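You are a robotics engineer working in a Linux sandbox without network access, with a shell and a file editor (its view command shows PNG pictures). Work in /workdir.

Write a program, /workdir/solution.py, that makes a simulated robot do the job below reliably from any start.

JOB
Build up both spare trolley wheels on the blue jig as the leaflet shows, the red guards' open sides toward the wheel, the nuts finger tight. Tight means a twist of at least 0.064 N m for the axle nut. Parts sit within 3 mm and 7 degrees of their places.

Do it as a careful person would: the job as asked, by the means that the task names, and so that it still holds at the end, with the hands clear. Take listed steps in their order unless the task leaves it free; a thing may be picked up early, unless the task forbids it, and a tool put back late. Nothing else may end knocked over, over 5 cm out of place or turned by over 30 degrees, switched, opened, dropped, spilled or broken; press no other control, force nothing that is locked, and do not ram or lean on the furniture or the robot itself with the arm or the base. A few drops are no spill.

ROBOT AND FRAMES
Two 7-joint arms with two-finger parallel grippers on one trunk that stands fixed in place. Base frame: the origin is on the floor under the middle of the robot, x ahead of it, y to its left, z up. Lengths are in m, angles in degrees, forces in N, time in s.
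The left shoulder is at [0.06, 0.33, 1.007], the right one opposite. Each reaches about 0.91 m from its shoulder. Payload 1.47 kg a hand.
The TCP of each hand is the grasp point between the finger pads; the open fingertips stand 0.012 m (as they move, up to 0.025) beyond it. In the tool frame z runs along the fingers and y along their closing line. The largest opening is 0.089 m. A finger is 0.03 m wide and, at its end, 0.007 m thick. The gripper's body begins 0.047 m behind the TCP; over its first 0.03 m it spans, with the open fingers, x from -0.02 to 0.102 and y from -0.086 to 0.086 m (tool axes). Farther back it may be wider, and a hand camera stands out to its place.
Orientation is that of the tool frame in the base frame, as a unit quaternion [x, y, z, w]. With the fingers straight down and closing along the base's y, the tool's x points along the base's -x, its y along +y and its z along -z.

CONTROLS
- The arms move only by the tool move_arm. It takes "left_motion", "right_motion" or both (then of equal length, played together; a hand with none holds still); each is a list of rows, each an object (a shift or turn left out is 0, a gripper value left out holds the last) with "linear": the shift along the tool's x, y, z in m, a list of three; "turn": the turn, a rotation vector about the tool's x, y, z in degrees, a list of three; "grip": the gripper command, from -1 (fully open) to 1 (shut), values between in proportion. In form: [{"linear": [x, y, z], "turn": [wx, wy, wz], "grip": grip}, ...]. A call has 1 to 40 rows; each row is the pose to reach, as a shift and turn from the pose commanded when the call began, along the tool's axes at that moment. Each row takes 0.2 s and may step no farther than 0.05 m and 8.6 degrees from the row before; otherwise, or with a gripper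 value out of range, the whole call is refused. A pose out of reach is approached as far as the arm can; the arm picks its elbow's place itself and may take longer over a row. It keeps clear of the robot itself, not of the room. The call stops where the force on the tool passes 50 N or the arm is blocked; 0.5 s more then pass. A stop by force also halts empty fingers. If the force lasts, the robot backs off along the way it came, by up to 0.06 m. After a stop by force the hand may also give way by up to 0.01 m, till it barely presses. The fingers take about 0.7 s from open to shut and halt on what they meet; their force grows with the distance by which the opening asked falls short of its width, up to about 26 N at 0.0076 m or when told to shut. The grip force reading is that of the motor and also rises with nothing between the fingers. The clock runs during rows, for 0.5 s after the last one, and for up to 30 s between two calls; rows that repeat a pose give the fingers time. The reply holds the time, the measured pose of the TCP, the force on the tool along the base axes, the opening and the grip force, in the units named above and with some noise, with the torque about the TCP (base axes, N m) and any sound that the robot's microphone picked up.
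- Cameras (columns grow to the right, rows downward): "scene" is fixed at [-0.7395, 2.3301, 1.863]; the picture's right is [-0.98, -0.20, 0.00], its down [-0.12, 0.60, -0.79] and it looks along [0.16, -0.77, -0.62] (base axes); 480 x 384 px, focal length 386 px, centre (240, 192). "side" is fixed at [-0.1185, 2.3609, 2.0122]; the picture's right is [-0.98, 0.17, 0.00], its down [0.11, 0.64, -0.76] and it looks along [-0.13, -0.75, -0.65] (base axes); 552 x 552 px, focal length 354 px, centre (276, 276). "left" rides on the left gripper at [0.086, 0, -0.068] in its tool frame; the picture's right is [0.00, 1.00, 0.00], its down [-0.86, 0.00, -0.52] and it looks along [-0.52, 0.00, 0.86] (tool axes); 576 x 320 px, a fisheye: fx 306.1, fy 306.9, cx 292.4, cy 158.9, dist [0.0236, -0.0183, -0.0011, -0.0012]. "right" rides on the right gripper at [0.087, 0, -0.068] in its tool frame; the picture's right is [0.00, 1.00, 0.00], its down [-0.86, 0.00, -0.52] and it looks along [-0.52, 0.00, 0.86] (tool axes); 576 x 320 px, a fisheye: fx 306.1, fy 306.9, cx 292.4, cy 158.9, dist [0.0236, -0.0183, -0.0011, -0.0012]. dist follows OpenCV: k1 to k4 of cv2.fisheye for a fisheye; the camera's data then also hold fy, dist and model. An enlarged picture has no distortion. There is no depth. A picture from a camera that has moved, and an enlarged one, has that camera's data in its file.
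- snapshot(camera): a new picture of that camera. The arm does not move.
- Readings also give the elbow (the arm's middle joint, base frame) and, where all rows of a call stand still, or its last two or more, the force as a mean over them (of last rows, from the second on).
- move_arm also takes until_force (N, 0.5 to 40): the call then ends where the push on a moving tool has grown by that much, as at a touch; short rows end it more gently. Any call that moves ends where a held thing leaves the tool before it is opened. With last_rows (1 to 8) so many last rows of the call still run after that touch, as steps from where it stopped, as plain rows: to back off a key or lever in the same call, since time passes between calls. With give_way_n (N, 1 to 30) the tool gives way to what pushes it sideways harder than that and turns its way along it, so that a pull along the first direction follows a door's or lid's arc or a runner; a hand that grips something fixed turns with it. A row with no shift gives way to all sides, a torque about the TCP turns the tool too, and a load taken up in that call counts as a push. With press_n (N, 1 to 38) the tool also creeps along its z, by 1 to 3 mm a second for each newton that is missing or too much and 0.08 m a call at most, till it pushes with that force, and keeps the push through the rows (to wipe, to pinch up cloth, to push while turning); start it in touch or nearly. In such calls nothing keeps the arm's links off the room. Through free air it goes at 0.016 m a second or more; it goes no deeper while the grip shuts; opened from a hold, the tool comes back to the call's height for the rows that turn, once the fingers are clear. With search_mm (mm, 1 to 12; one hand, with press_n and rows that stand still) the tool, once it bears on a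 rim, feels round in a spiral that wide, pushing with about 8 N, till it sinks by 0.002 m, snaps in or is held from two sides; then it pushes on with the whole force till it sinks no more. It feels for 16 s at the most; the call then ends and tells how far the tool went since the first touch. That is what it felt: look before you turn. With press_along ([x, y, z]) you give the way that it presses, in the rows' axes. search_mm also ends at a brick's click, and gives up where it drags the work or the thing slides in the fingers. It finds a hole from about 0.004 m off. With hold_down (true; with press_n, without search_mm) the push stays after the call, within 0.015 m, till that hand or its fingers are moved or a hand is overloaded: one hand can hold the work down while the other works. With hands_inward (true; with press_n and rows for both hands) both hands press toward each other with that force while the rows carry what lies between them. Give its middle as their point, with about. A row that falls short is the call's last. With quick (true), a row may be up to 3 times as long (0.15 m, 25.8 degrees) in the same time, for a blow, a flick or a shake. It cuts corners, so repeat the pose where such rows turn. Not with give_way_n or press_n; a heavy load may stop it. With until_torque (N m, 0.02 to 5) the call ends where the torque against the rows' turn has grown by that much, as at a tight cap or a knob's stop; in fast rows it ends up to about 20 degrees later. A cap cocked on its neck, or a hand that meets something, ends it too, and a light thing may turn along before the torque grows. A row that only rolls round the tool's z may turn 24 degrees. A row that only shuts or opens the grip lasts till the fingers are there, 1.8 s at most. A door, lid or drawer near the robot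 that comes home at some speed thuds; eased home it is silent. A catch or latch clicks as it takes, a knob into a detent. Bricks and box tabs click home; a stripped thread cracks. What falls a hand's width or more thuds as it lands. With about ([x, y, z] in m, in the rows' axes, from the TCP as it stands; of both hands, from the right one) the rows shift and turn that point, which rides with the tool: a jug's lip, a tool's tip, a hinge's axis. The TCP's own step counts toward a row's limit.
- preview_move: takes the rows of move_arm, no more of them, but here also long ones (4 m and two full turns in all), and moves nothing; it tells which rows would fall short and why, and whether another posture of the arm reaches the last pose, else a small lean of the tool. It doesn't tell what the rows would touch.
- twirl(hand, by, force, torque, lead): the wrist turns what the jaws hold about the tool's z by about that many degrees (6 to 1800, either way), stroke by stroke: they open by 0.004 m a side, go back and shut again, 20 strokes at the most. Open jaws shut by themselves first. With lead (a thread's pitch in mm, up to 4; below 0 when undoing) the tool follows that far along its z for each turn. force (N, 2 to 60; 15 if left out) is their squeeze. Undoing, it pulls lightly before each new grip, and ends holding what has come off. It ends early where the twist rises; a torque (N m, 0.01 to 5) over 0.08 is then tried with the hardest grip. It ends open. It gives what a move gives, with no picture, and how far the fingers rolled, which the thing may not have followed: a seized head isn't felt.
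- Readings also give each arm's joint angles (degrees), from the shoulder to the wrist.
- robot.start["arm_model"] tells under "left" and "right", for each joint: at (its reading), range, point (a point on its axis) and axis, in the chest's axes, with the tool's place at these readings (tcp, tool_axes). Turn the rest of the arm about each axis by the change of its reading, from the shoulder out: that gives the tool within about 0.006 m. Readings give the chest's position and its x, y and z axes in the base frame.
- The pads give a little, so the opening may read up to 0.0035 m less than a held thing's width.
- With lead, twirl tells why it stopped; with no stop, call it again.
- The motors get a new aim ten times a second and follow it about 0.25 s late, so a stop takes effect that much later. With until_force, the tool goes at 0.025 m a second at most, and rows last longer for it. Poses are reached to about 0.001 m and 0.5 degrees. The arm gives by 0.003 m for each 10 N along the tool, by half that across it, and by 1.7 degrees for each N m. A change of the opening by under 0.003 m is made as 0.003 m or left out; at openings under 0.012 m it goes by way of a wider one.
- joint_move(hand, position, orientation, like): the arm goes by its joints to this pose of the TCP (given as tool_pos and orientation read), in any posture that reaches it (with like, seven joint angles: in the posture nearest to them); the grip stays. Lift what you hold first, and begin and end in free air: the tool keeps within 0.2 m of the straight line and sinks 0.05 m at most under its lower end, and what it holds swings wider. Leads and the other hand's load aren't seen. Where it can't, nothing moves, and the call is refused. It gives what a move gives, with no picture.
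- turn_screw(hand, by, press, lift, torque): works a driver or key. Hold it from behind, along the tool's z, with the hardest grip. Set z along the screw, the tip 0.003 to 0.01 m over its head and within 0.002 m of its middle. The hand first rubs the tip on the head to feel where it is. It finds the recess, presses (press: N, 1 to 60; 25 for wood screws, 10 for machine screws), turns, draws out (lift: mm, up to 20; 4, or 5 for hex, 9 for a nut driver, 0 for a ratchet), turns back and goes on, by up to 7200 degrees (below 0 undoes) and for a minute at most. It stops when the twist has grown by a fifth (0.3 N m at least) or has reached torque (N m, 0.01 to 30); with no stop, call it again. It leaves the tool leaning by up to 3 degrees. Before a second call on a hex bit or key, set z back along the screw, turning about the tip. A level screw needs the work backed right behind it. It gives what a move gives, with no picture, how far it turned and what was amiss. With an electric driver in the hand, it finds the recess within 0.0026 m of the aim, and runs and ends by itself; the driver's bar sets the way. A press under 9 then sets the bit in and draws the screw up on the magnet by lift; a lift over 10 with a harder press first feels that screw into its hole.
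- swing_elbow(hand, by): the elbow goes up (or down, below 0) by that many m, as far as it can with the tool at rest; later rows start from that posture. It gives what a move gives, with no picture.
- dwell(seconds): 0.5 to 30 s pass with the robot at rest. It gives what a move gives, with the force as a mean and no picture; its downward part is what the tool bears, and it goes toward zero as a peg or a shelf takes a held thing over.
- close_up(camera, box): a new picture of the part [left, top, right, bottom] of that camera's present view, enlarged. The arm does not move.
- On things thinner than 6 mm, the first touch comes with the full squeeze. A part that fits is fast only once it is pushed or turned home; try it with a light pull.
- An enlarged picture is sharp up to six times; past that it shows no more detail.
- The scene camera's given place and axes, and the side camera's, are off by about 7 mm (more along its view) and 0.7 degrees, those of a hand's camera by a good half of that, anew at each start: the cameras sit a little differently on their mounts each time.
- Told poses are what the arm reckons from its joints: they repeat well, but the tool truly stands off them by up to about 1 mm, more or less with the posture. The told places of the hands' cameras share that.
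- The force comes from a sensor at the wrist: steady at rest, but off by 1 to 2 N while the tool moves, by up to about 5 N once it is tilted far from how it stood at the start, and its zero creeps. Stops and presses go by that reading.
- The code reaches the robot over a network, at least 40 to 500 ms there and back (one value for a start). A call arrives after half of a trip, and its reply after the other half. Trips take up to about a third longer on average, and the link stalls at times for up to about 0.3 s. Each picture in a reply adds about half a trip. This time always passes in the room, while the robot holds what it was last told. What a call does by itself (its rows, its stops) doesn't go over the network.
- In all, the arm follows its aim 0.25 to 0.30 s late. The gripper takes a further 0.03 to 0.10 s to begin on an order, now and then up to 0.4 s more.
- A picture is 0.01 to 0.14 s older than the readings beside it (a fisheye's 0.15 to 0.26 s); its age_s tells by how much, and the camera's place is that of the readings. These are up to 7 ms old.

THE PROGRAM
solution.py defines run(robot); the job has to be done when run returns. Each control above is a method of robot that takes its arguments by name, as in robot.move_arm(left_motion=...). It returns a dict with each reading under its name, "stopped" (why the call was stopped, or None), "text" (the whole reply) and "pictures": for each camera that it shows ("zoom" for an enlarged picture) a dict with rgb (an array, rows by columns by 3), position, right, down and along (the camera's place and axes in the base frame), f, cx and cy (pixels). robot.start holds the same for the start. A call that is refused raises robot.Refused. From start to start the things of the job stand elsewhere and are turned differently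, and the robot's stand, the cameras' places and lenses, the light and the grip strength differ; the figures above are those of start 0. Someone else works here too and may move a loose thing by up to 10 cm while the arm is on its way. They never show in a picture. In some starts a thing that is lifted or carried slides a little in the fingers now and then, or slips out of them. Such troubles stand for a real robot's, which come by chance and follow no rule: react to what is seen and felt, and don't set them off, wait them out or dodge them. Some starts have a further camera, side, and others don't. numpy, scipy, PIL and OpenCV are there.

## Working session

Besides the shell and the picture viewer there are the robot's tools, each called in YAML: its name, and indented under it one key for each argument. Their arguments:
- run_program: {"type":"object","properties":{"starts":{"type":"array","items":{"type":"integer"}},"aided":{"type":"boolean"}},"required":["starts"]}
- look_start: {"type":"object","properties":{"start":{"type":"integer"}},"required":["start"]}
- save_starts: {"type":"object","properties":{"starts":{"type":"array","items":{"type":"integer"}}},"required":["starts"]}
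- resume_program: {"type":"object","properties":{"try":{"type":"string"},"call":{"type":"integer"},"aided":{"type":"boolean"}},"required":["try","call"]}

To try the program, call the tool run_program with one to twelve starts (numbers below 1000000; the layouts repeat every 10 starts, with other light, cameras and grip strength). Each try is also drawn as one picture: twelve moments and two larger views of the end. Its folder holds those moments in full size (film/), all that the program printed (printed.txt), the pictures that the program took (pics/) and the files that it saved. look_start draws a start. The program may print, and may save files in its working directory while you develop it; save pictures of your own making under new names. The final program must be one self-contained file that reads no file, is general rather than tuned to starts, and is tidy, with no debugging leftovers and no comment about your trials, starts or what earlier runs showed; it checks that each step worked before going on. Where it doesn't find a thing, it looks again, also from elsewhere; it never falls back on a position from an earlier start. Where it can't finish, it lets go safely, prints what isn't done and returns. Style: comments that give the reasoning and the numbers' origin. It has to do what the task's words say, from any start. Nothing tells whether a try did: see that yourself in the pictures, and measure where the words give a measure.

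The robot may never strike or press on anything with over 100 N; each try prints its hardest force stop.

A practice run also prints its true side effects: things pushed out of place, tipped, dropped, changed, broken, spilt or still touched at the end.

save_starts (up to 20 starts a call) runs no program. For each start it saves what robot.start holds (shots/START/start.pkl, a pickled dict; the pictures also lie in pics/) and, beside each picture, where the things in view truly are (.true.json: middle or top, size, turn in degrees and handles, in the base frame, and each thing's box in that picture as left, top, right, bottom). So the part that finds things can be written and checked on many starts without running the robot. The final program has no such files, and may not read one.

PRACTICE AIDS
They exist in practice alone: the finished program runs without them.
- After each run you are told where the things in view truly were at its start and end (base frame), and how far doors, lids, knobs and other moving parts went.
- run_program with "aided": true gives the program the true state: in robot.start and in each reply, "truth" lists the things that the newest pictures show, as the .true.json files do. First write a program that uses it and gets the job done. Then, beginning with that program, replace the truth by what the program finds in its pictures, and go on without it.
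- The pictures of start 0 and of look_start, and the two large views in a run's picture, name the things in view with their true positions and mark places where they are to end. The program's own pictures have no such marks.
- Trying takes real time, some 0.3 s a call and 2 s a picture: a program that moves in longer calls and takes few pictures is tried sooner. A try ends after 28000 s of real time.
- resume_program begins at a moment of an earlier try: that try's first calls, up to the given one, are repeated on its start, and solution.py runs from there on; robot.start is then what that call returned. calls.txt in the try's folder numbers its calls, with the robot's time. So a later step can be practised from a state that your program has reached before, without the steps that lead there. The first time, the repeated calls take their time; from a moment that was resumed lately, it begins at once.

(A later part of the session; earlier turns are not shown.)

View /workdir/scratch/m0.png

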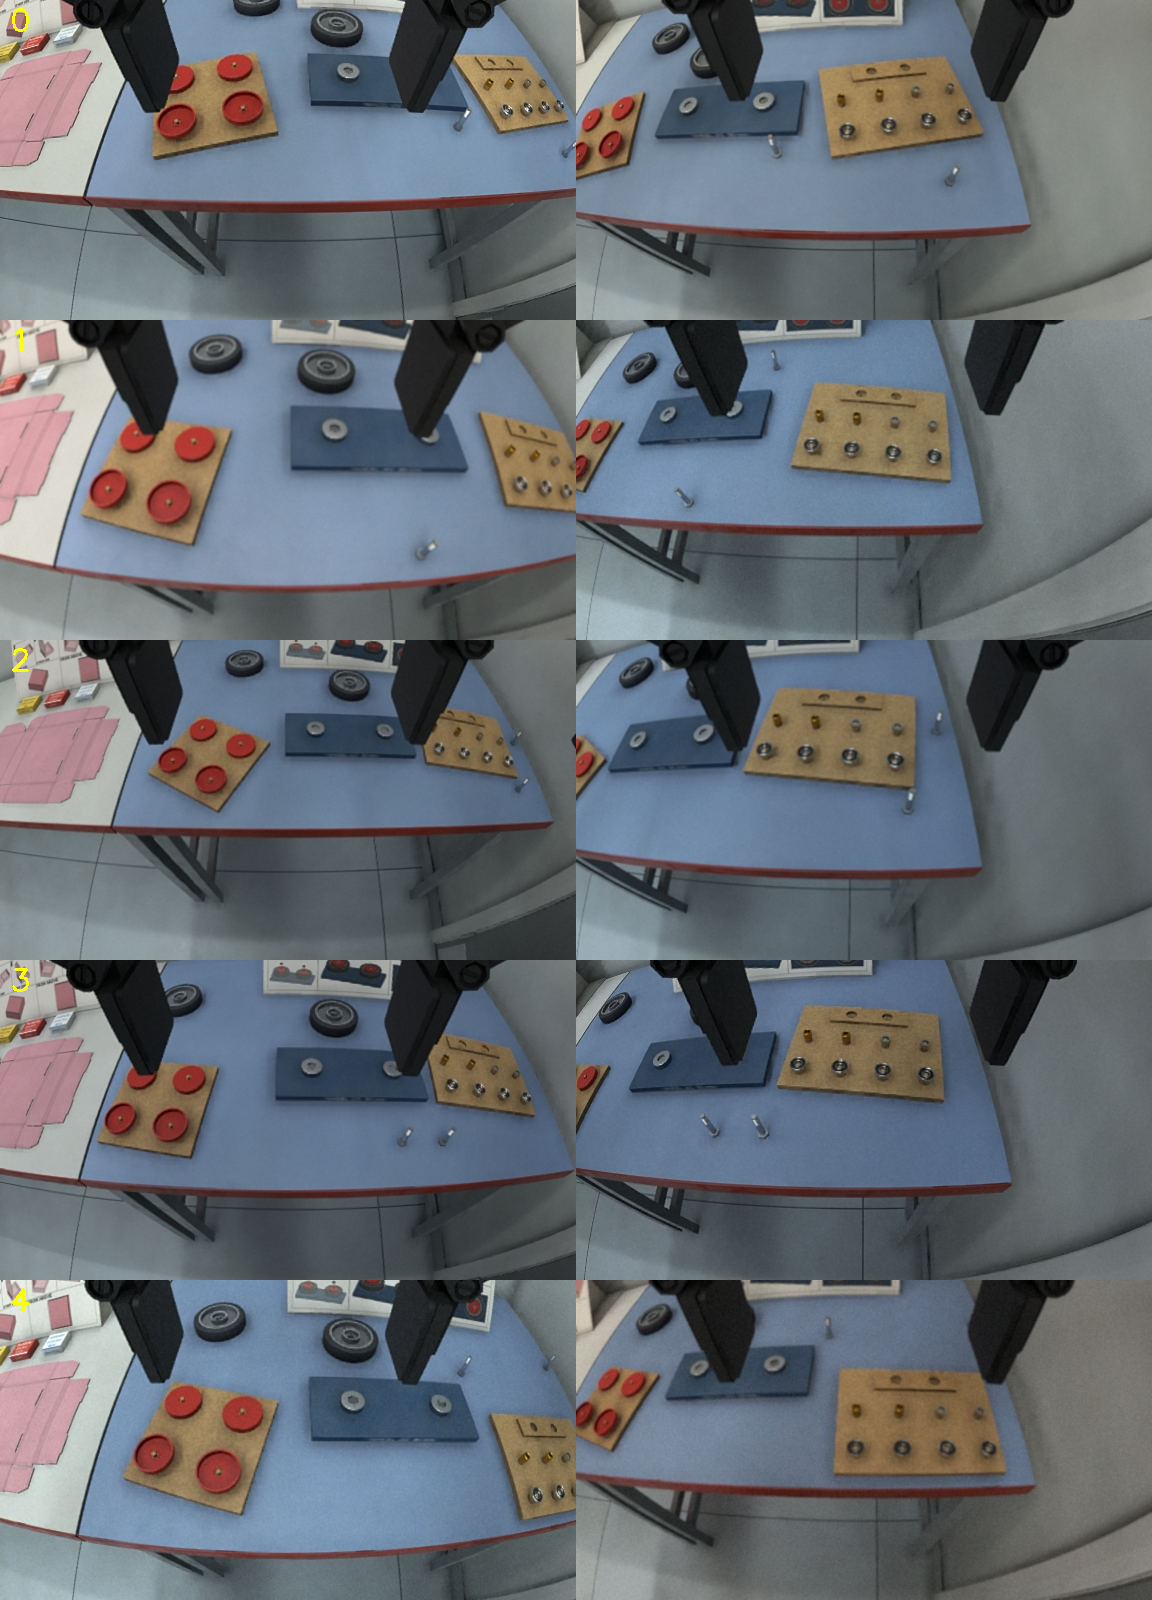

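View /workdir/scratch/m5.png

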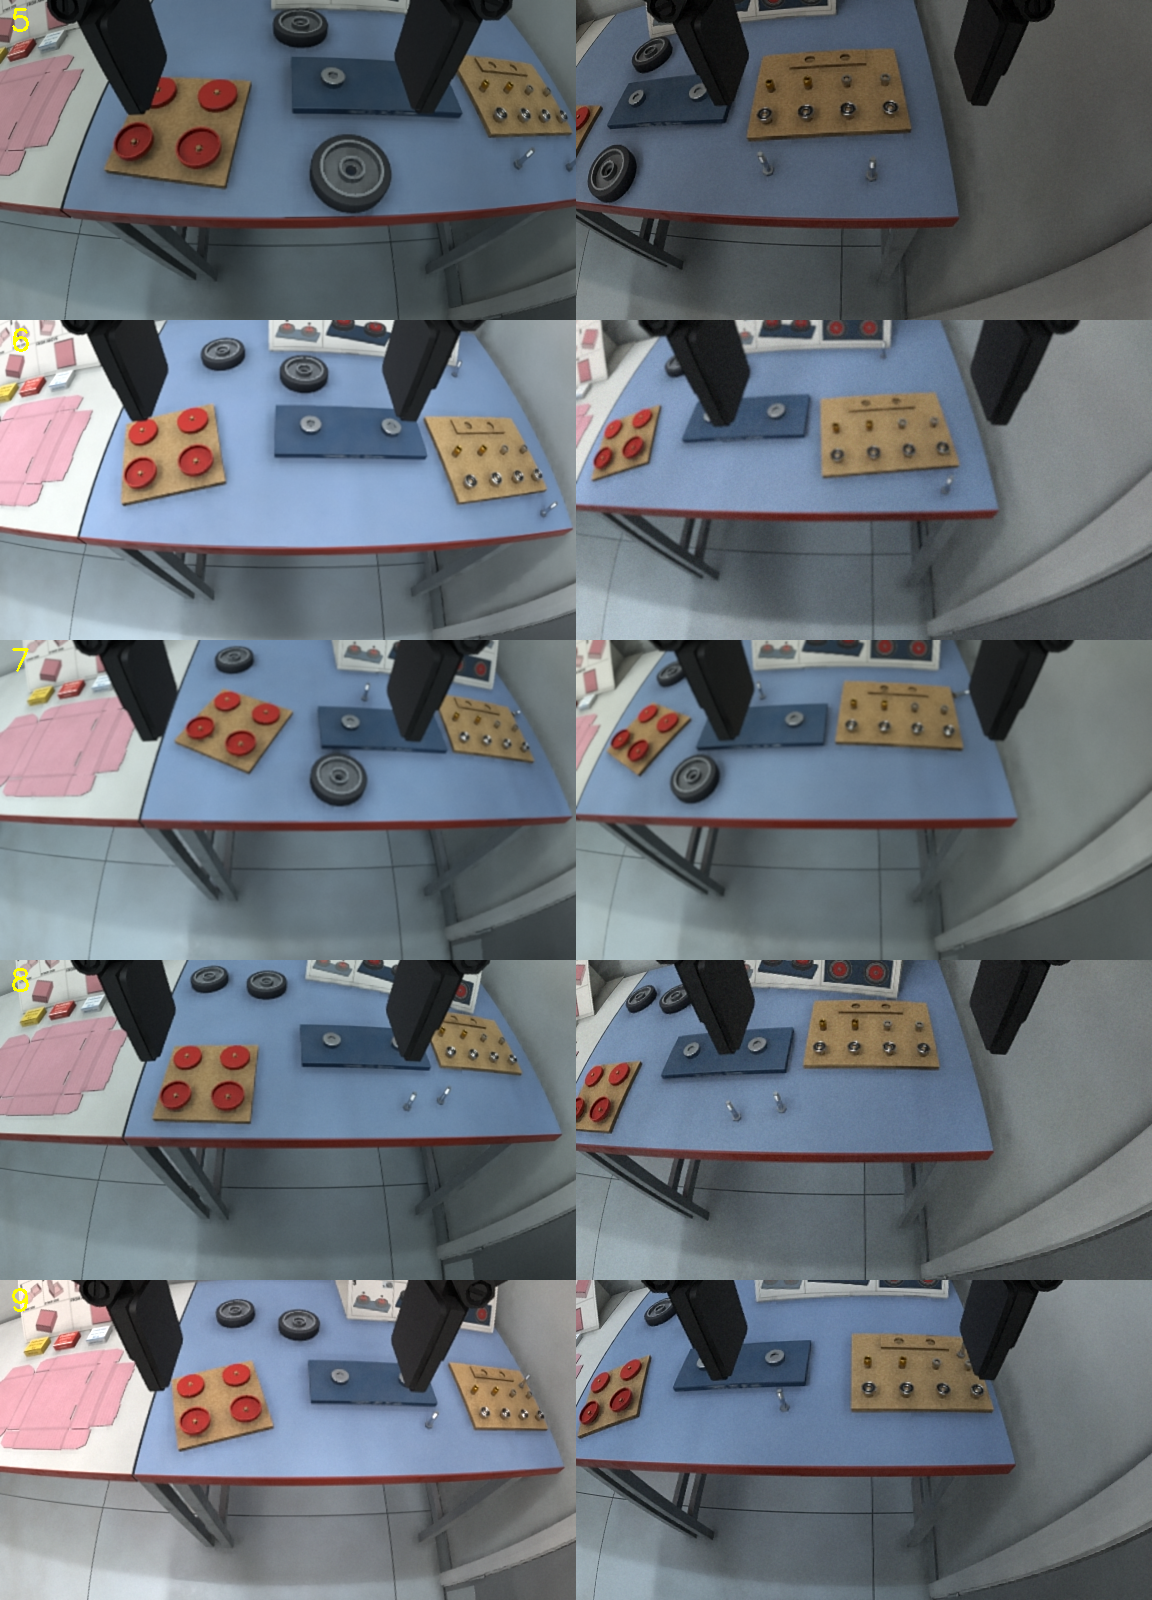

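```bash
cd /workdir; cat > scratch/base.py <<'E'
import numpy as np, cv2, pickle, time
from scipy.spatial.transform import Rotation as Rot
DOWN=np.array([[-1.,0,0],[0,1,0],[0,0,-1]])
def ori(yaw=0,pitch=0):
    # pitch>0: fingers lean forward (toward +x)
    return Rot.from_euler('z',yaw,degrees=True).as_matrix()@Rot.from_euler('y',-pitch,degrees=True).as_matrix()@DOWN
class Bot:
    def __init__(s,robot):
        s.r=robot; s.last=robot.start; s.n=0
    def pose(s,h):
        return np.array(s.last[h+'_tool_pos']),Rot.from_quat(s.last[h+'_orientation']).as_matrix()
    def go(s,h,p,R=None,grip=None,step=0.04,hold=0,**kw):
        p0,R0=s.pose(h)
        if R is None: R=R0
        d=R0.T@(np.array(p)-p0); w=Rot.from_matrix(R0.T@R).as_rotvec(degrees=True)
        n=int(max(1,np.ceil(np.linalg.norm(d)/step),np.ceil(np.linalg.norm(w)/8)))
        rows=[dict(linear=(d*(i+1)/n).tolist(),turn=(w*(i+1)/n).tolist()) for i in range(n)]
        rows+= [dict(rows[-1]) for _ in range(hold)]
        if grip is not None:
            for r in rows: r['grip']=grip
        s.last=s.r.move_arm(**{h+'_motion':rows},**kw)
        print(h,'go',np.round(p,4),'->',s.last[h+'_tool_pos'],s.last[h+'_orientation'],'F',s.last[h+'_force'],'op',s.last[h+'_opening'],s.last[h+'_joint angles'],s.last['stopped'],s.last['t'],list(s.last.get('pictures',{})))
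        return s.last
    def save(s,r,name):
        pickle.dump(r,open(f'{name}.pkl','wb'))
        for k,v in r['pictures'].items():
            cv2.imwrite(f'{name}_{k}.png',np.ascontiguousarray(v['rgb'][::-1,::-1,::-1]))
    def snap(s,h,name):
        r=s.r.snapshot(camera=h); s.save(r,name); return r
    def zoom(s,h,box,name):
        r=s.r.close_up(camera=h,box=[int(b) for b in box]); s.save(r,name); return r
E
cat scratch/base.py > solution.py; cat >> solution.py <<'E'
def run(robot):
    b=Bot(robot)
    print([a for a in dir(robot) if not a.startswith('_')])
    print(robot.start.keys())
    r=b.go('right',[0.68,-0.13,1.02],ori(0,35))
    print(r.keys()); print(r['text'])
    r=b.snap('right','leaf'); print(r.keys()); print(r['text'])
    r=b.zoom('right',[140,40,440,320],'leafz'); print(r['text']); print({k:(v if k!='rgb' else v.shape) for k,v in r['pictures']['zoom'].items()})
    b.go('right',[0.78,-0.13,1.0],ori(0,65))
    b.snap('right','leaf2')
    b.zoom('right',[140,20,440,300],'leaf2z')
    b.go('right',[0.66,-0.13,0.90],ori(0,0))
    b.go('right',[0.66,-0.11,0.82],ori(0,0))
    b.snap('right','jig')
    b.zoom('right',[230,80,350,200],'jigz')
    b.go('right',[0.68,-0.30,0.84],ori(0,0))
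    b.snap('right','board')
    b.zoom('right',[190,60,390,260],'boardz')
    b.go('left',[0.66,0.22,0.84],ori(0,0))
    b.snap('left','guards')
    b.zoom('left',[190,60,390,260],'guardsz')
    b.go('left',[0.81,0.03,0.84],ori(0,0))
    b.snap('left','wheel')
    b.zoom('left',[190,60,390,260],'wheelz')
E
```

```text
(no output)
```

run_program:
  starts: [0]
  aided: true

```text
start 0: the program ran to its end; ended at 17 s after 19 calls; force stops 0; side effects: none; picture: runs/003_start0/film.png
truly, at the start (base frame, m): axle bolt middle [0.605, -0.129, 0.761], turned -22.0 degrees; thread guard middle [0.595, 0.256, 0.762], turned 13.0 degrees; thread guard middle [0.679, 0.276, 0.756], turned 13.0 degrees; ball bearing middle [0.628, -0.225, 0.761], turned 10.0 degrees; ball bearing middle [0.637, -0.28, 0.761], turned 10.0 degrees; brass spacer middle [0.685, -0.215, 0.763], turned 10.0 degrees; spare wheel middle [0.81, 0.03, 0.752], turned -119.0 degrees; axle bolt middle [0.562, -0.358, 0.761], turned -72.0 degrees; thread guard middle [0.615, 0.172, 0.762], turned 13.0 degrees; thread guard middle [0.699, 0.192, 0.756], turned 13.0 degrees; ball bearing middle [0.647, -0.335, 0.761], turned 10.0 degrees; ball bearing middle [0.657, -0.39, 0.761], turned 10.0 degrees; brass spacer middle [0.695, -0.27, 0.763], turned 10.0 degrees; spare wheel middle [0.904, 0.173, 0.752], turned -93.0 degrees; axle nut middle [0.704, -0.325, 0.761], turned 10.0 degrees; axle nut middle [0.714, -0.38, 0.761], turned 10.0 degrees
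truly, at the end (base frame, m): axle bolt middle [0.605, -0.129, 0.761], turned -22.0 degrees; thread guard middle [0.595, 0.256, 0.762], turned 13.0 degrees; thread guard middle [0.679, 0.276, 0.756], turned 13.0 degrees; ball bearing middle [0.628, -0.225, 0.761], turned 10.0 degrees; ball bearing middle [0.637, -0.28, 0.761], turned 10.0 degrees; brass spacer middle [0.685, -0.215, 0.763], turned 10.0 degrees; spare wheel middle [0.81, 0.03, 0.752], turned -119.0 degrees; axle bolt middle [0.562, -0.358, 0.761], turned -72.0 degrees; thread guard middle [0.615, 0.172, 0.762], turned 13.0 degrees; thread guard middle [0.699, 0.192, 0.756], turned 13.0 degrees; ball bearing middle [0.647, -0.335, 0.761], turned 10.0 degrees; ball bearing middle [0.657, -0.39, 0.761], turned 10.0 degrees; brass spacer middle [0.695, -0.27, 0.763], turned 10.0 degrees; spare wheel middle [0.904, 0.173, 0.752], turned -93.0 degrees; axle nut middle [0.704, -0.325, 0.761], turned 10.0 degrees; axle nut middle [0.714, -0.38, 0.761], turned 10.0 degrees
 'left_force', 'left_torque', 'left_opening', 'left_grasp_force', 'left_joint angles', 'left_elbow', 'right_tool_pos', 'right_orientation', 'right_force', 'right_torque', 'right_opening', 'right_grasp_force', 'right_joint angles', 'right_elbow', "right joints allow a turn about the tool's z of", 'chest position', 'chest axes', 'truth', 'pictures'])
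t: 2.7
left_tool_pos: [0.4468, 0.1211, 0.9813]
left_orientation: [0.0, 1.0, 0.0, 0.0]
left_force: [0.0, 0.0, 0.2]
left_torque: [0.0, 0.01, 0.0]
left_opening: 0.0887
left_grasp_force: 0.0
left_joint angles: [37.7, -6.3, -8.9, 121.4, -1.1, 64.8, -150.7]
left_elbow: [0.0801, 0.3251, 1.3039]
right_tool_pos: [0.6798, -0.1306, 1.0198]
right_orientation: [0.002, 0.953, -0.001, 0.302]
right_force: [0.3, 0.1, -0.2]
right_torque: [-0.02, 0.02, -0.01]
right_opening: 0.0887
right_grasp_force: 0.1
right_joint angles: [49.8, 14.9, -32.4, 106.2, -8.5, 28.2, -152.9]
right_elbow: [0.158, -0.2581, 1.2791]
right joints allow a turn about the tool's z of: [360.0, -20.0]
chest position: [-0.0, -0.0001, 1.0069]
chest axes: [[1.0, 0.0, 0.0], [0.0, 1.0, 0.0], [0.0, 0.0, 1.0]]
dict_keys(['stopped', 'text', 'taken', 'truth', 'pictures'])
taken
1.59 times; it has an f, cx and cy of its own
{'position': array([ 0.5698, -0.1308,  1.0265]), 'right': array([ 3.1e-03,  1.0e+00, -2.0e-04]), 'down': array([ 0.401 , -0.001 ,  0.9161]), 'along': array([ 0.9161, -0.003 , -0.401 ]), 'f': 488.0, 'cx': 293.3, 'cy': 241.6, 'age_s': 0.172, 'rgb': (576, 576, 3)}
right go [ 0.78 -0.13  1.  ] -> [0.7803, -0.1298, 1.0005] [-0.001, 0.844, 0.001, 0.537] F [-0.4, -0.2, 0.2] op 0.0887 [56.8, 42.1, -51.6, 102.9, -10.3, -14.2, -135.9] None 4.6 []
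right go [ 0.66 -0.13  0.9 ] -> [0.6597, -0.1296, 0.8998] [-0.003, 1.0, -0.002, 0.001] F [0.5, 0.1, 0.4] op 0.0887 [25.2, 35.6, -9.3, 78.8, 5.7, 66.0, -165.0] None 7.3 []
right go [ 0.66 -0.11  0.82] -> [0.6596, -0.1093, 0.8201] [0.002, 1.0, 0.003, -0.002] F [0.3, -0.1, 0.1] op 0.0887 [27.0, 42.3, -9.5, 81.3, 8.0, 57.2, -164.1] None 9.2 []
right go [ 0.68 -0.3   0.84] -> [0.6798, -0.3004, 0.8406] [0.001, 1.0, -0.002, 0.001] F [0.3, 0.0, 0.1] op 0.0887 [-0.3, 36.4, 4.0, 87.1, -3.1, 56.5, -175.3] None 11.4 []
left go [0.66 0.22 0.84] -> [0.6604, 0.22, 0.8413] [0.0, 1.0, 0.0, 0.0] F [-0.2, -0.2, 0.1] op 0.0887 [20.2, 35.0, -12.4, 90.3, 8.6, 55.6, -174.8] None 14.4 []
left go [0.81 0.03 0.84] -> [0.7452, 0.1106, 0.8392] [0.0, 1.0, 0.0, 0.0] F [0.1, 0.0, 0.0] op 0.0887 [19.7, 70.6, -8.1, 27.2, 7.6, 82.4, -164.0] None 16.5 []
```

```bash
cd /workdir; ls -R runs/003_start0; cat runs/003_start0/printed.txt | head -8; cat runs/003_start0/calls.txt
```

```text
runs/003_start0:
board.pkl
board_right.png
boardz.pkl
boardz_zoom.png
calls.txt
film
film.png
guards.pkl
guards_left.png
guardsz.pkl
guardsz_zoom.png
jig.pkl
jig_right.png
jigz.pkl
jigz_zoom.png
leaf.pkl
leaf2.pkl
leaf2_right.png
leaf2z.pkl
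leaf2z_zoom.png
leaf_right.png
leafz.pkl
leafz_zoom.png
pics
printed.txt
solution.py
wheel.pkl
wheel_left.png
wheelz.pkl
wheelz_zoom.png

runs/003_start0/film:
00_0s.png
01_0s.png
02_7s.png
03_7s.png
04_7s.png
05_7s.png
06_14s.png
07_14s.png
08_14s.png
09_14s.png
10_17s.png
11_17s.png

runs/003_start0/pics:
000_left.json
000_left.png
000_right.json
000_right.png
000_scene.json
000_scene.png
000_side.json
000_side.png
002_right.json
002_right.png
003_zoom.json
003_zoom.png
005_right.json
005_right.png
006_zoom.json
006_zoom.png
010_right.json
010_right.png
011_zoom.json
011_zoom.png
013_right.json
013_right.png
014_zoom.json
014_zoom.png
017_left.json
017_left.png
018_zoom.json
018_zoom.png
020_left.json
020_left.png
021_zoom.json
021_zoom.png
['Refused', 'start']
dict_keys(['stopped', 'text', 't', 'left_tool_pos', 'left_orientation', 'left_force', 'left_torque', 'left_opening', 'left_grasp_force', 'left_joint angles', 'left_elbow', 'right_tool_pos', 'right_orientation', 'right_force', 'right_torque', 'right_opening', 'right_grasp_force', 'right_joint angles', 'right_elbow', 'chest position', 'chest axes', 'truth', 'pictures', 'arm_model'])
right go [ 0.68 -0.13  1.02] -> [0.6798, -0.1306, 1.0198] [0.002, 0.953, -0.001, 0.302] F [0.3, 0.1, -0.2] op 0.0887 [49.8, 14.9, -32.4, 106.2, -8.5, 28.2, -152.9] None 2.7 []
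dict_keys(['stopped', 'text', 't', 'left_tool_pos', 'left_orientation', 'left_force', 'left_torque', 'left_opening', 'left_grasp_force', 'left_joint angles', 'left_elbow', 'right_tool_pos', 'right_orientation', 'right_force', 'right_torque', 'right_opening', 'right_grasp_force', 'right_joint angles', 'right_elbow', "right joints allow a turn about the tool's z of", 'chest position', 'chest axes', 'truth', 'pictures'])
t: 2.7
left_tool_pos: [0.4468, 0.1211, 0.9813]
left_orientation: [0.0, 1.0, 0.0, 0.0]
left_force: [0.0, 0.0, 0.2]
1 2.7 s move_arm
2 2.8 s snapshot
3 2.9 s close_up
4 4.6 s move_arm
5 4.7 s snapshot
6 4.8 s close_up
7 7.3 s move_arm
8 9.2 s move_arm
9 9.3 s snapshot
10 9.4 s close_up
11 11.4 s move_arm
12 11.5 s snapshot
13 11.6 s close_up
14 14.4 s move_arm
15 14.5 s snapshot
16 14.7 s close_up
17 16.5 s move_arm
18 16.6 s snapshot
19 16.7 s close_up
```

View /workdir/runs/003_start0/film.png

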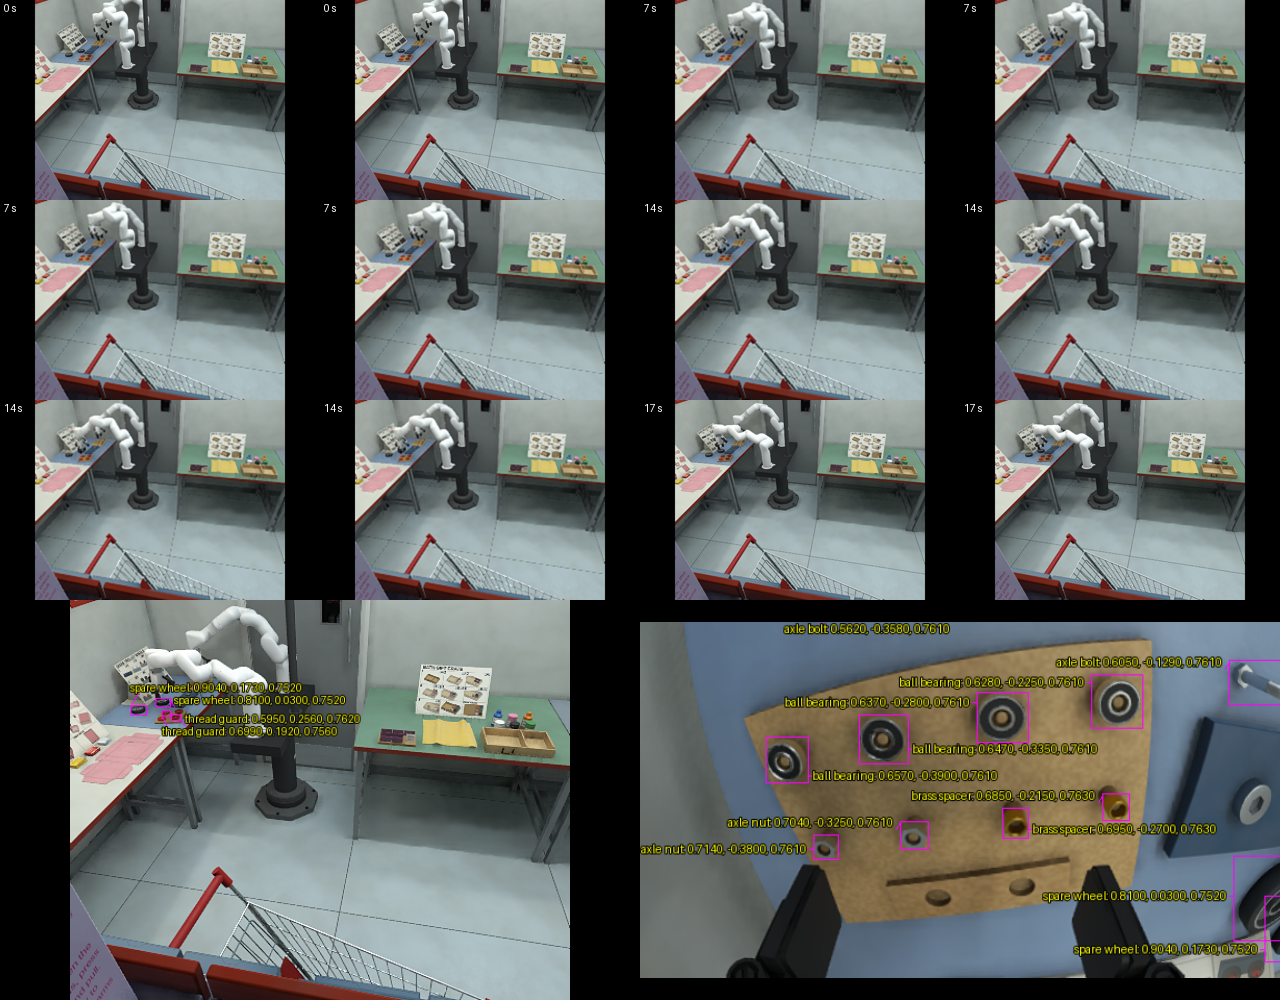

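View /workdir/runs/003_start0/leaf2z_zoom.png

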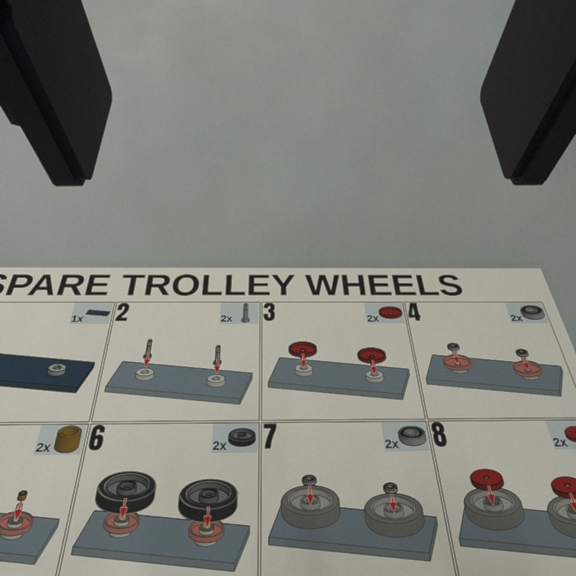

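View /workdir/runs/003_start0/leafz_zoom.png

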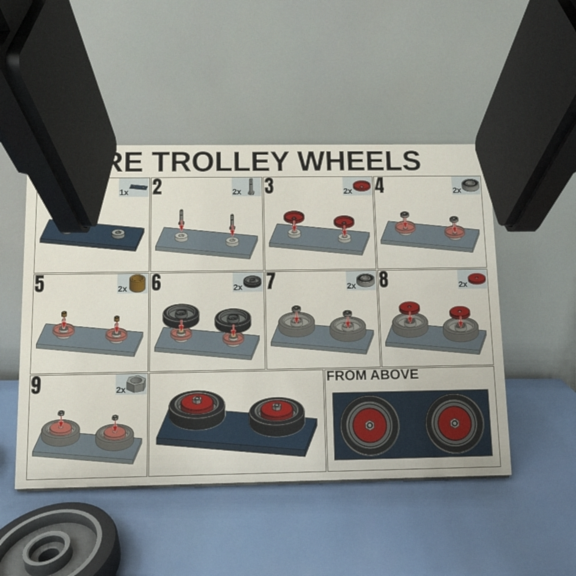

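```bash
cd /workdir/runs/003_start0; python3 -c "
import cv2,numpy as np
L=lambda n:cv2.imread(n)
a=np.vstack([np.hstack([L('leaf2_right.png'),L('jig_right.png')]),np.hstack([L('board_right.png'),L('guards_left.png')])])
cv2.imwrite('../../scratch/a.png',a)
a=np.vstack([np.hstack([L('jigz_zoom.png'),L('boardz_zoom.png')]),np.hstack([L('guardsz_zoom.png'),L('wheelz_zoom.png')])])
cv2.imwrite('../../scratch/b.png',a)
"
```

```text
(no output)
```

View /workdir/scratch/a.png

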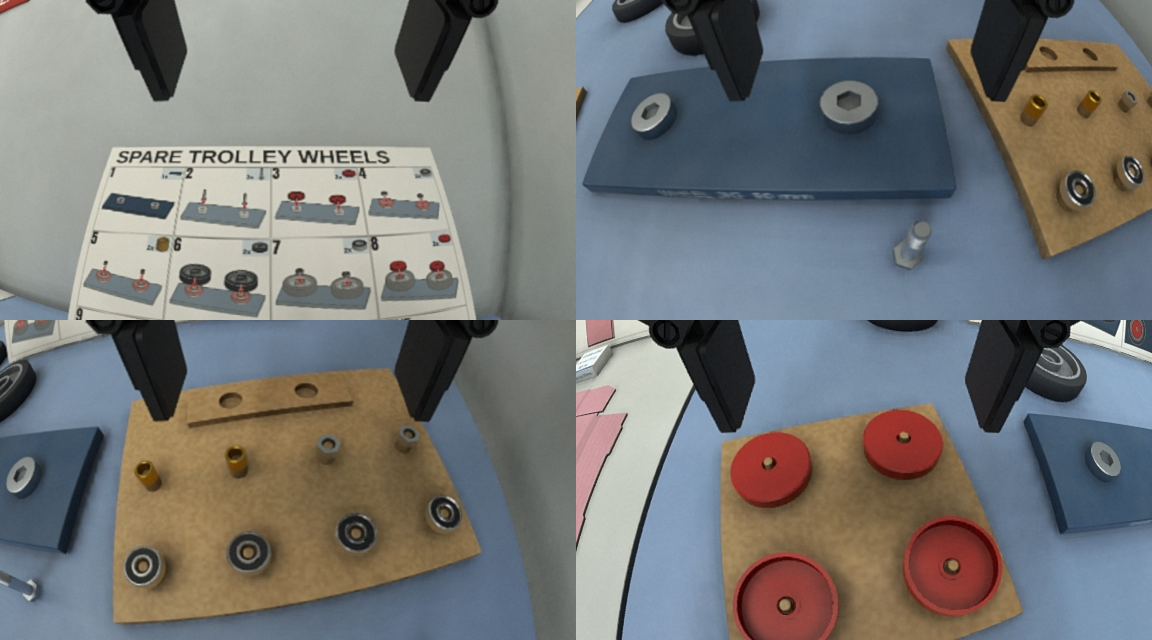

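View /workdir/scratch/b.png

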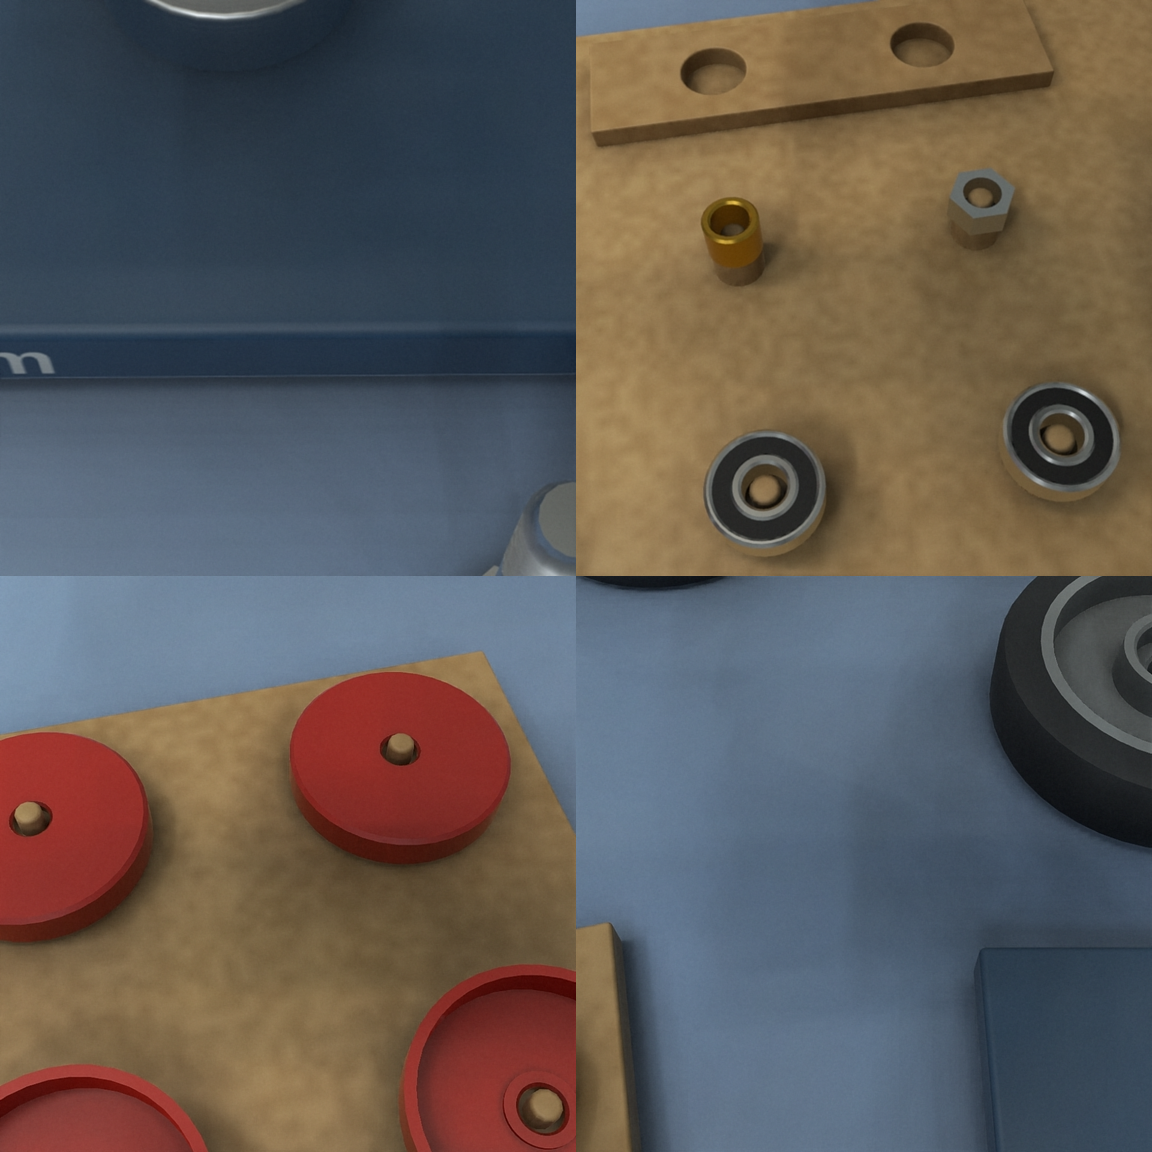

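```bash
cd /workdir; cat > scratch/geo.py <<'E'
import numpy as np, cv2, pickle
from scipy.spatial.transform import Rotation as Rot
def camR(c): 
    R=np.array([c['right'],c['down'],c['along']],float).T
    u,_,vt=np.linalg.svd(R); return u@vt
def proj_cam(c,q):
    q=np.atleast_2d(q)
    if 'dist' in c:
        r=np.hypot(q[:,0],q[:,1]); th=np.arctan2(r,q[:,2]); k=c['dist']
        d=th*(1+k[0]*th**2+k[1]*th**4+k[2]*th**6+k[3]*th**8)/np.maximum(r,1e-12)
        return np.c_[c['f']*d*q[:,0]+c['cx'],c['fy']*d*q[:,1]+c['cy']]
    return np.c_[c['f']*q[:,0]/q[:,2]+c['cx'],c['f']*q[:,1]/q[:,2]+c['cy']]
def project(c,P): return proj_cam(c,(np.atleast_2d(P)-c['position'])@camR(c))
def ray_cam(c,uv):
    uv=np.atleast_2d(uv).astype(float)
    x=(uv[:,0]-c['cx'])/c['f']; y=(uv[:,1]-c['cy'])/c.get('fy',c['f'])
    if 'dist' in c:
        d=np.hypot(x,y); th=d.copy(); k=c['dist']
        for _ in range(10): th=d/(1+k[0]*th**2+k[1]*th**4+k[2]*th**6+k[3]*th**8)
        s=np.sin(th)/np.maximum(d,1e-12)
        return np.c_[x*s,y*s,np.cos(th)]
    v=np.c_[x,y,np.ones_like(x)]; return v/np.linalg.norm(v,axis=1)[:,None]
def onplane(c,uv,z):
    d=ray_cam(c,uv)@camR(c).T
    return c['position']+d*((z-c['position'][2])/d[:,2])[:,None]
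def ortho(c,z,x0,x1,y0,y1,res):
    xs=np.arange(x1,x0,-res); ys=np.arange(y1,y0,-res)
    X,Y=np.meshgrid(xs,ys,indexing='ij')
    uv=project(c,np.c_[X.ravel(),Y.ravel(),np.full(X.size,z)]).astype(np.float32)
    return cv2.remap(c['rgb'],uv[:,0].reshape(X.shape),uv[:,1].reshape(X.shape),cv2.INTER_LINEAR)
E
cat > scratch/t1.py <<'E'
from geo import *
px={0:[('left',348,71),('right',763-576,101)],1:[('left',335,430-320),('right',733-576,408-320)],2:[('left',315,728-640),('left',385,731-640)],3:[('left',312,1067-960),('left',392,1069-960)],4:[('left',352,1401-1280),('left',441,1404-1280)],
5:[('left',333,76),('right',698-576,92)],6:[('left',310,424-320),('left',391,427-320)],7:[('left',350,721-640),('right',795-576,719-640)],8:[('left',332,1040-960),('right',757-576,1045-960)],9:[('left',340,1375-1280),('right',774-576,1356-1280)]}
for s in range(10):
    d=pickle.load(open(f'../shots/{s}/start.pkl','rb'))
    o=[]
    for c,u,v in px[s]:
        p=onplane(d['pictures'][c],[575-u,319-v],0.762)[0]
        o.append(f"{p[:2].round(3)} L{np.hypot(p[0]-.06,p[1]-.33):.3f} R{np.hypot(p[0]-.06,p[1]+.33):.3f}")
    print(s,o)
    for h in ('left','right'):
        c=d['pictures'][h]; R=np.array(d['arm_model'][h]['tool_axes']).T
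        print('    ',h,((c['position']-d[h+'_tool_pos'])@R).round(4),(R.T@camR(c)).T.round(4).tolist(),c['f'],c['cx'],c['cy'])
E
cd scratch; python3 t1.py
```

```text
0 ['[0.678 0.029] L0.687 R0.715', '[ 0.684 -0.104] L0.760 R0.663']
     left [ 0.0876 -0.0006 -0.0677] [[0.0003, 1.0, -0.0007], [-0.8557, -0.0001, -0.5175], [-0.5175, 0.0007, 0.8557]] 306.1 292.4 158.9
     right [ 0.087  -0.     -0.0686] [[0.0002, 1.0, -0.0005], [-0.8557, -0.0001, -0.5175], [-0.5175, 0.0005, 0.8557]] 306.1 292.4 158.9
1 ['[0.676 0.031] L0.685 R0.714', '[ 0.693 -0.096] L0.763 R0.674']
     left [ 0.0876  0.0007 -0.0674] [[0.0009, 1.0, -0.0014], [-0.8556, 0.0, -0.5177], [-0.5177, 0.0017, 0.8556]] 306.1 292.4 158.9
     right [ 0.0869  0.0005 -0.0688] [[0.001, 1.0, -0.0011], [-0.8554, 0.0003, -0.518], [-0.518, 0.0014, 0.8554]] 306.1 292.4 158.9
2 ['[0.685 0.025] L0.695 R0.718', '[ 0.683 -0.106] L0.760 R0.662']
     left [ 0.0861 -0.001  -0.068 ] [[0.0015, 1.0, 0.0008], [-0.855, 0.0017, -0.5186], [-0.5186, 0.0001, 0.855]] 306.1 292.4 158.9
     right [ 0.0865 -0.0004 -0.069 ] [[0.0016, 1.0, 0.0009], [-0.8554, 0.0018, -0.518], [-0.518, 0.0, 0.8554]] 306.1 292.4 158.9
3 ['[0.675 0.03 ] L0.684 R0.713', '[ 0.675 -0.097] L0.749 R0.658']
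     left [ 0.0855 -0.0007 -0.068 ] [[0.0014, 1.0, 0.0008], [-0.8562, 0.0016, -0.5167], [-0.5167, 0.0, 0.8562]] 306.1 292.4 158.9
     right [ 0.0861 -0.0001 -0.069 ] [[0.001, 1.0, 0.0009], [-0.8563, 0.0014, -0.5165], [-0.5165, -0.0003, 0.8563]] 306.1 292.4 158.9
4 ['[ 0.684 -0.07 ] L0.742 R0.676', '[ 0.684 -0.199] L0.818 R0.638']
     left [ 0.0873  0.0004 -0.068 ] [[-0.0005, 1.0, 0.0011], [-0.8552, 0.0001, -0.5183], [-0.5183, -0.0012, 0.8552]] 306.1 292.4 158.9
     right [ 0.087   0.     -0.0685] [[-0.0006, 1.0, 0.0011], [-0.8552, 0.0001, -0.5184], [-0.5184, -0.0012, 0.8552]] 306.1 292.4 158.9
5 ['[ 0.681 -0.071] L0.739 R0.673', '[ 0.68  -0.198] L0.814 R0.634']
     left [ 0.0856 -0.0001 -0.0677] [[-0.0007, 1.0, 0.0], [-0.8568, -0.0006, -0.5157], [-0.5157, -0.0004, 0.8568]] 306.1 292.4 158.9
     right [ 0.0861 -0.0001 -0.0686] [[-0.0007, 1.0, 0.0], [-0.857, -0.0006, -0.5153], [-0.5153, -0.0004, 0.857]] 306.1 292.4 158.9
6 ['[0.685 0.033] L0.692 R0.723', '[ 0.683 -0.097] L0.756 R0.665']
     left [ 0.0857 -0.0001 -0.0679] [[-0.0008, 1.0, -0.0006], [-0.8563, -0.001, -0.5164], [-0.5164, 0.0001, 0.8563]] 306.1 292.4 158.9
     right [ 0.086   0.0002 -0.0686] [[-0.001, 1.0, -0.0008], [-0.8564, -0.0013, -0.5164], [-0.5164, 0.0002, 0.8564]] 306.1 292.4 158.9
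7 ['[ 0.686 -0.022] L0.719 R0.698', '[ 0.679 -0.154] L0.786 R0.643']
     left [ 0.0857 -0.0008 -0.0678] [[0.0013, 1.0, -0.0007], [-0.856, 0.0007, -0.517], [-0.517, 0.0012, 0.856]] 306.1 292.4 158.9
     right [ 0.0864 -0.0003 -0.0686] [[0.001, 1.0, -0.0009], [-0.8562, 0.0004, -0.5168], [-0.5167, 0.0013, 0.8561]] 306.1 292.4 158.9
8 ['[0.682 0.029] L0.691 R0.718', '[ 0.688 -0.103] L0.763 R0.667']
     left [ 0.0871 -0.0005 -0.0678] [[-0.001, 1.0, 0.0013], [-0.856, -0.0002, -0.517], [-0.517, -0.0016, 0.856]] 306.1 292.4 158.9
     right [ 0.0869 -0.     -0.0684] [[-0.0012, 1.0, 0.0015], [-0.856, -0.0002, -0.5169], [-0.5169, -0.0019, 0.856]] 306.1 292.4 158.9
9 ['[ 0.677 -0.072] L0.736 R0.669', '[ 0.688 -0.195] L0.819 R0.643']
     left [ 0.0862  0.0009 -0.0678] [[0.0007, 1.0, -0.0007], [-0.856, 0.0002, -0.517], [-0.517, 0.001, 0.856]] 306.1 292.4 158.9
     right [ 0.0864  0.0002 -0.0688] [[0.0006, 1.0, -0.0007], [-0.8561, 0.0001, -0.5169], [-0.5169, 0.0009, 0.856]] 306.1 292.4 158.9
```

```bash
cd /workdir
cat scratch/base.py > solution.py; cat >> solution.py <<'E'
def q(R): return Rot.from_matrix(R).as_quat().tolist()
def run(robot):
    b=Bot(robot)
    r=robot.joint_move(hand='right',position=[0.55,-0.25,0.95],orientation=q(ori(180)),like=[10,15,0,95,0,80,10]); print(r['text']); b.last=r
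    r=robot.joint_move(hand='left',position=[0.52,0.25,0.95],orientation=q(ori(180)),like=[10,15,0,95,0,80,10]); print(r['text']); b.last=r
    b.go('right',[0.55,-0.2,0.80],ori(180))
    # small steps
    def step(h,lin,turn=(0,0,0),hold=0,**kw):
        p0,R0=b.pose(h)
        b.last=robot.move_arm(**{h+'_motion':[dict(linear=list(lin),turn=list(turn))]*(1+hold)},**kw)
        p1,R1=b.pose(h)
        print('step',lin,turn,hold,'got',(R0.T@(p1-p0)*1000).round(1),Rot.from_matrix(R0.T@R1).as_rotvec(degrees=True).round(2),b.last[h+'_force'],b.last['t'],b.last['stopped'])
    for i in range(3): step('right',(0,0,0))
    for i in range(4): step('right',(0.0003,0,0))
    for i in range(4): step('right',(-0.0003,0,0))
    for i in range(4): step('right',(0,0.0003,0))
    for i in range(4): step('right',(0,-0.0003,0))
    for i in range(2): step('right',(0,0,0.01)); step('right',(0,0,0),hold=3); step('right',(0,0,-0.01),hold=3)
    for i in range(2): step('right',(0.02,0.02,0)); step('right',(0,0,0),hold=3); step('right',(-0.02,-0.02,0),hold=3)
    for g in (-1,-0.5,0,0.5,0.8,1):
        b.last=robot.move_arm(right_motion=[dict(grip=g)]*3)
        b.snap('right',f'g{g}')
        b.go('right',[0.55,-0.2,0.772],ori(180))
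        b.last=robot.move_arm(right_motion=[dict(linear=[0,0,0.002*(i+1)]) for i in range(15)],until_force=3)
        print('TOUCH',g,b.last['right_opening'],b.last['right_tool_pos'],b.last['right_force'],b.last['right_grasp_force'],b.last['stopped'],b.last['t'])
        if g==1: print(b.last['text'])
        b.go('right',[0.55,-0.2,0.785],ori(180))
    b.go('right',[0.55,-0.2,0.88],ori(180))
    for z in (0.86,0.83,0.80):
        b.go('right',[0.68,0.03,z],ori(210))
        b.go('right',[0.68,0.03,z],ori(210))
    for i in range(3): step('right',(0.001,0,0))
    for i in range(3): step('right',(-0.001,0,0))
    print(robot.preview_move(right_motion=[dict(linear=[0.02,0,0])]))
    b.snap('right','sock')
E
```

```text
(no output)
```

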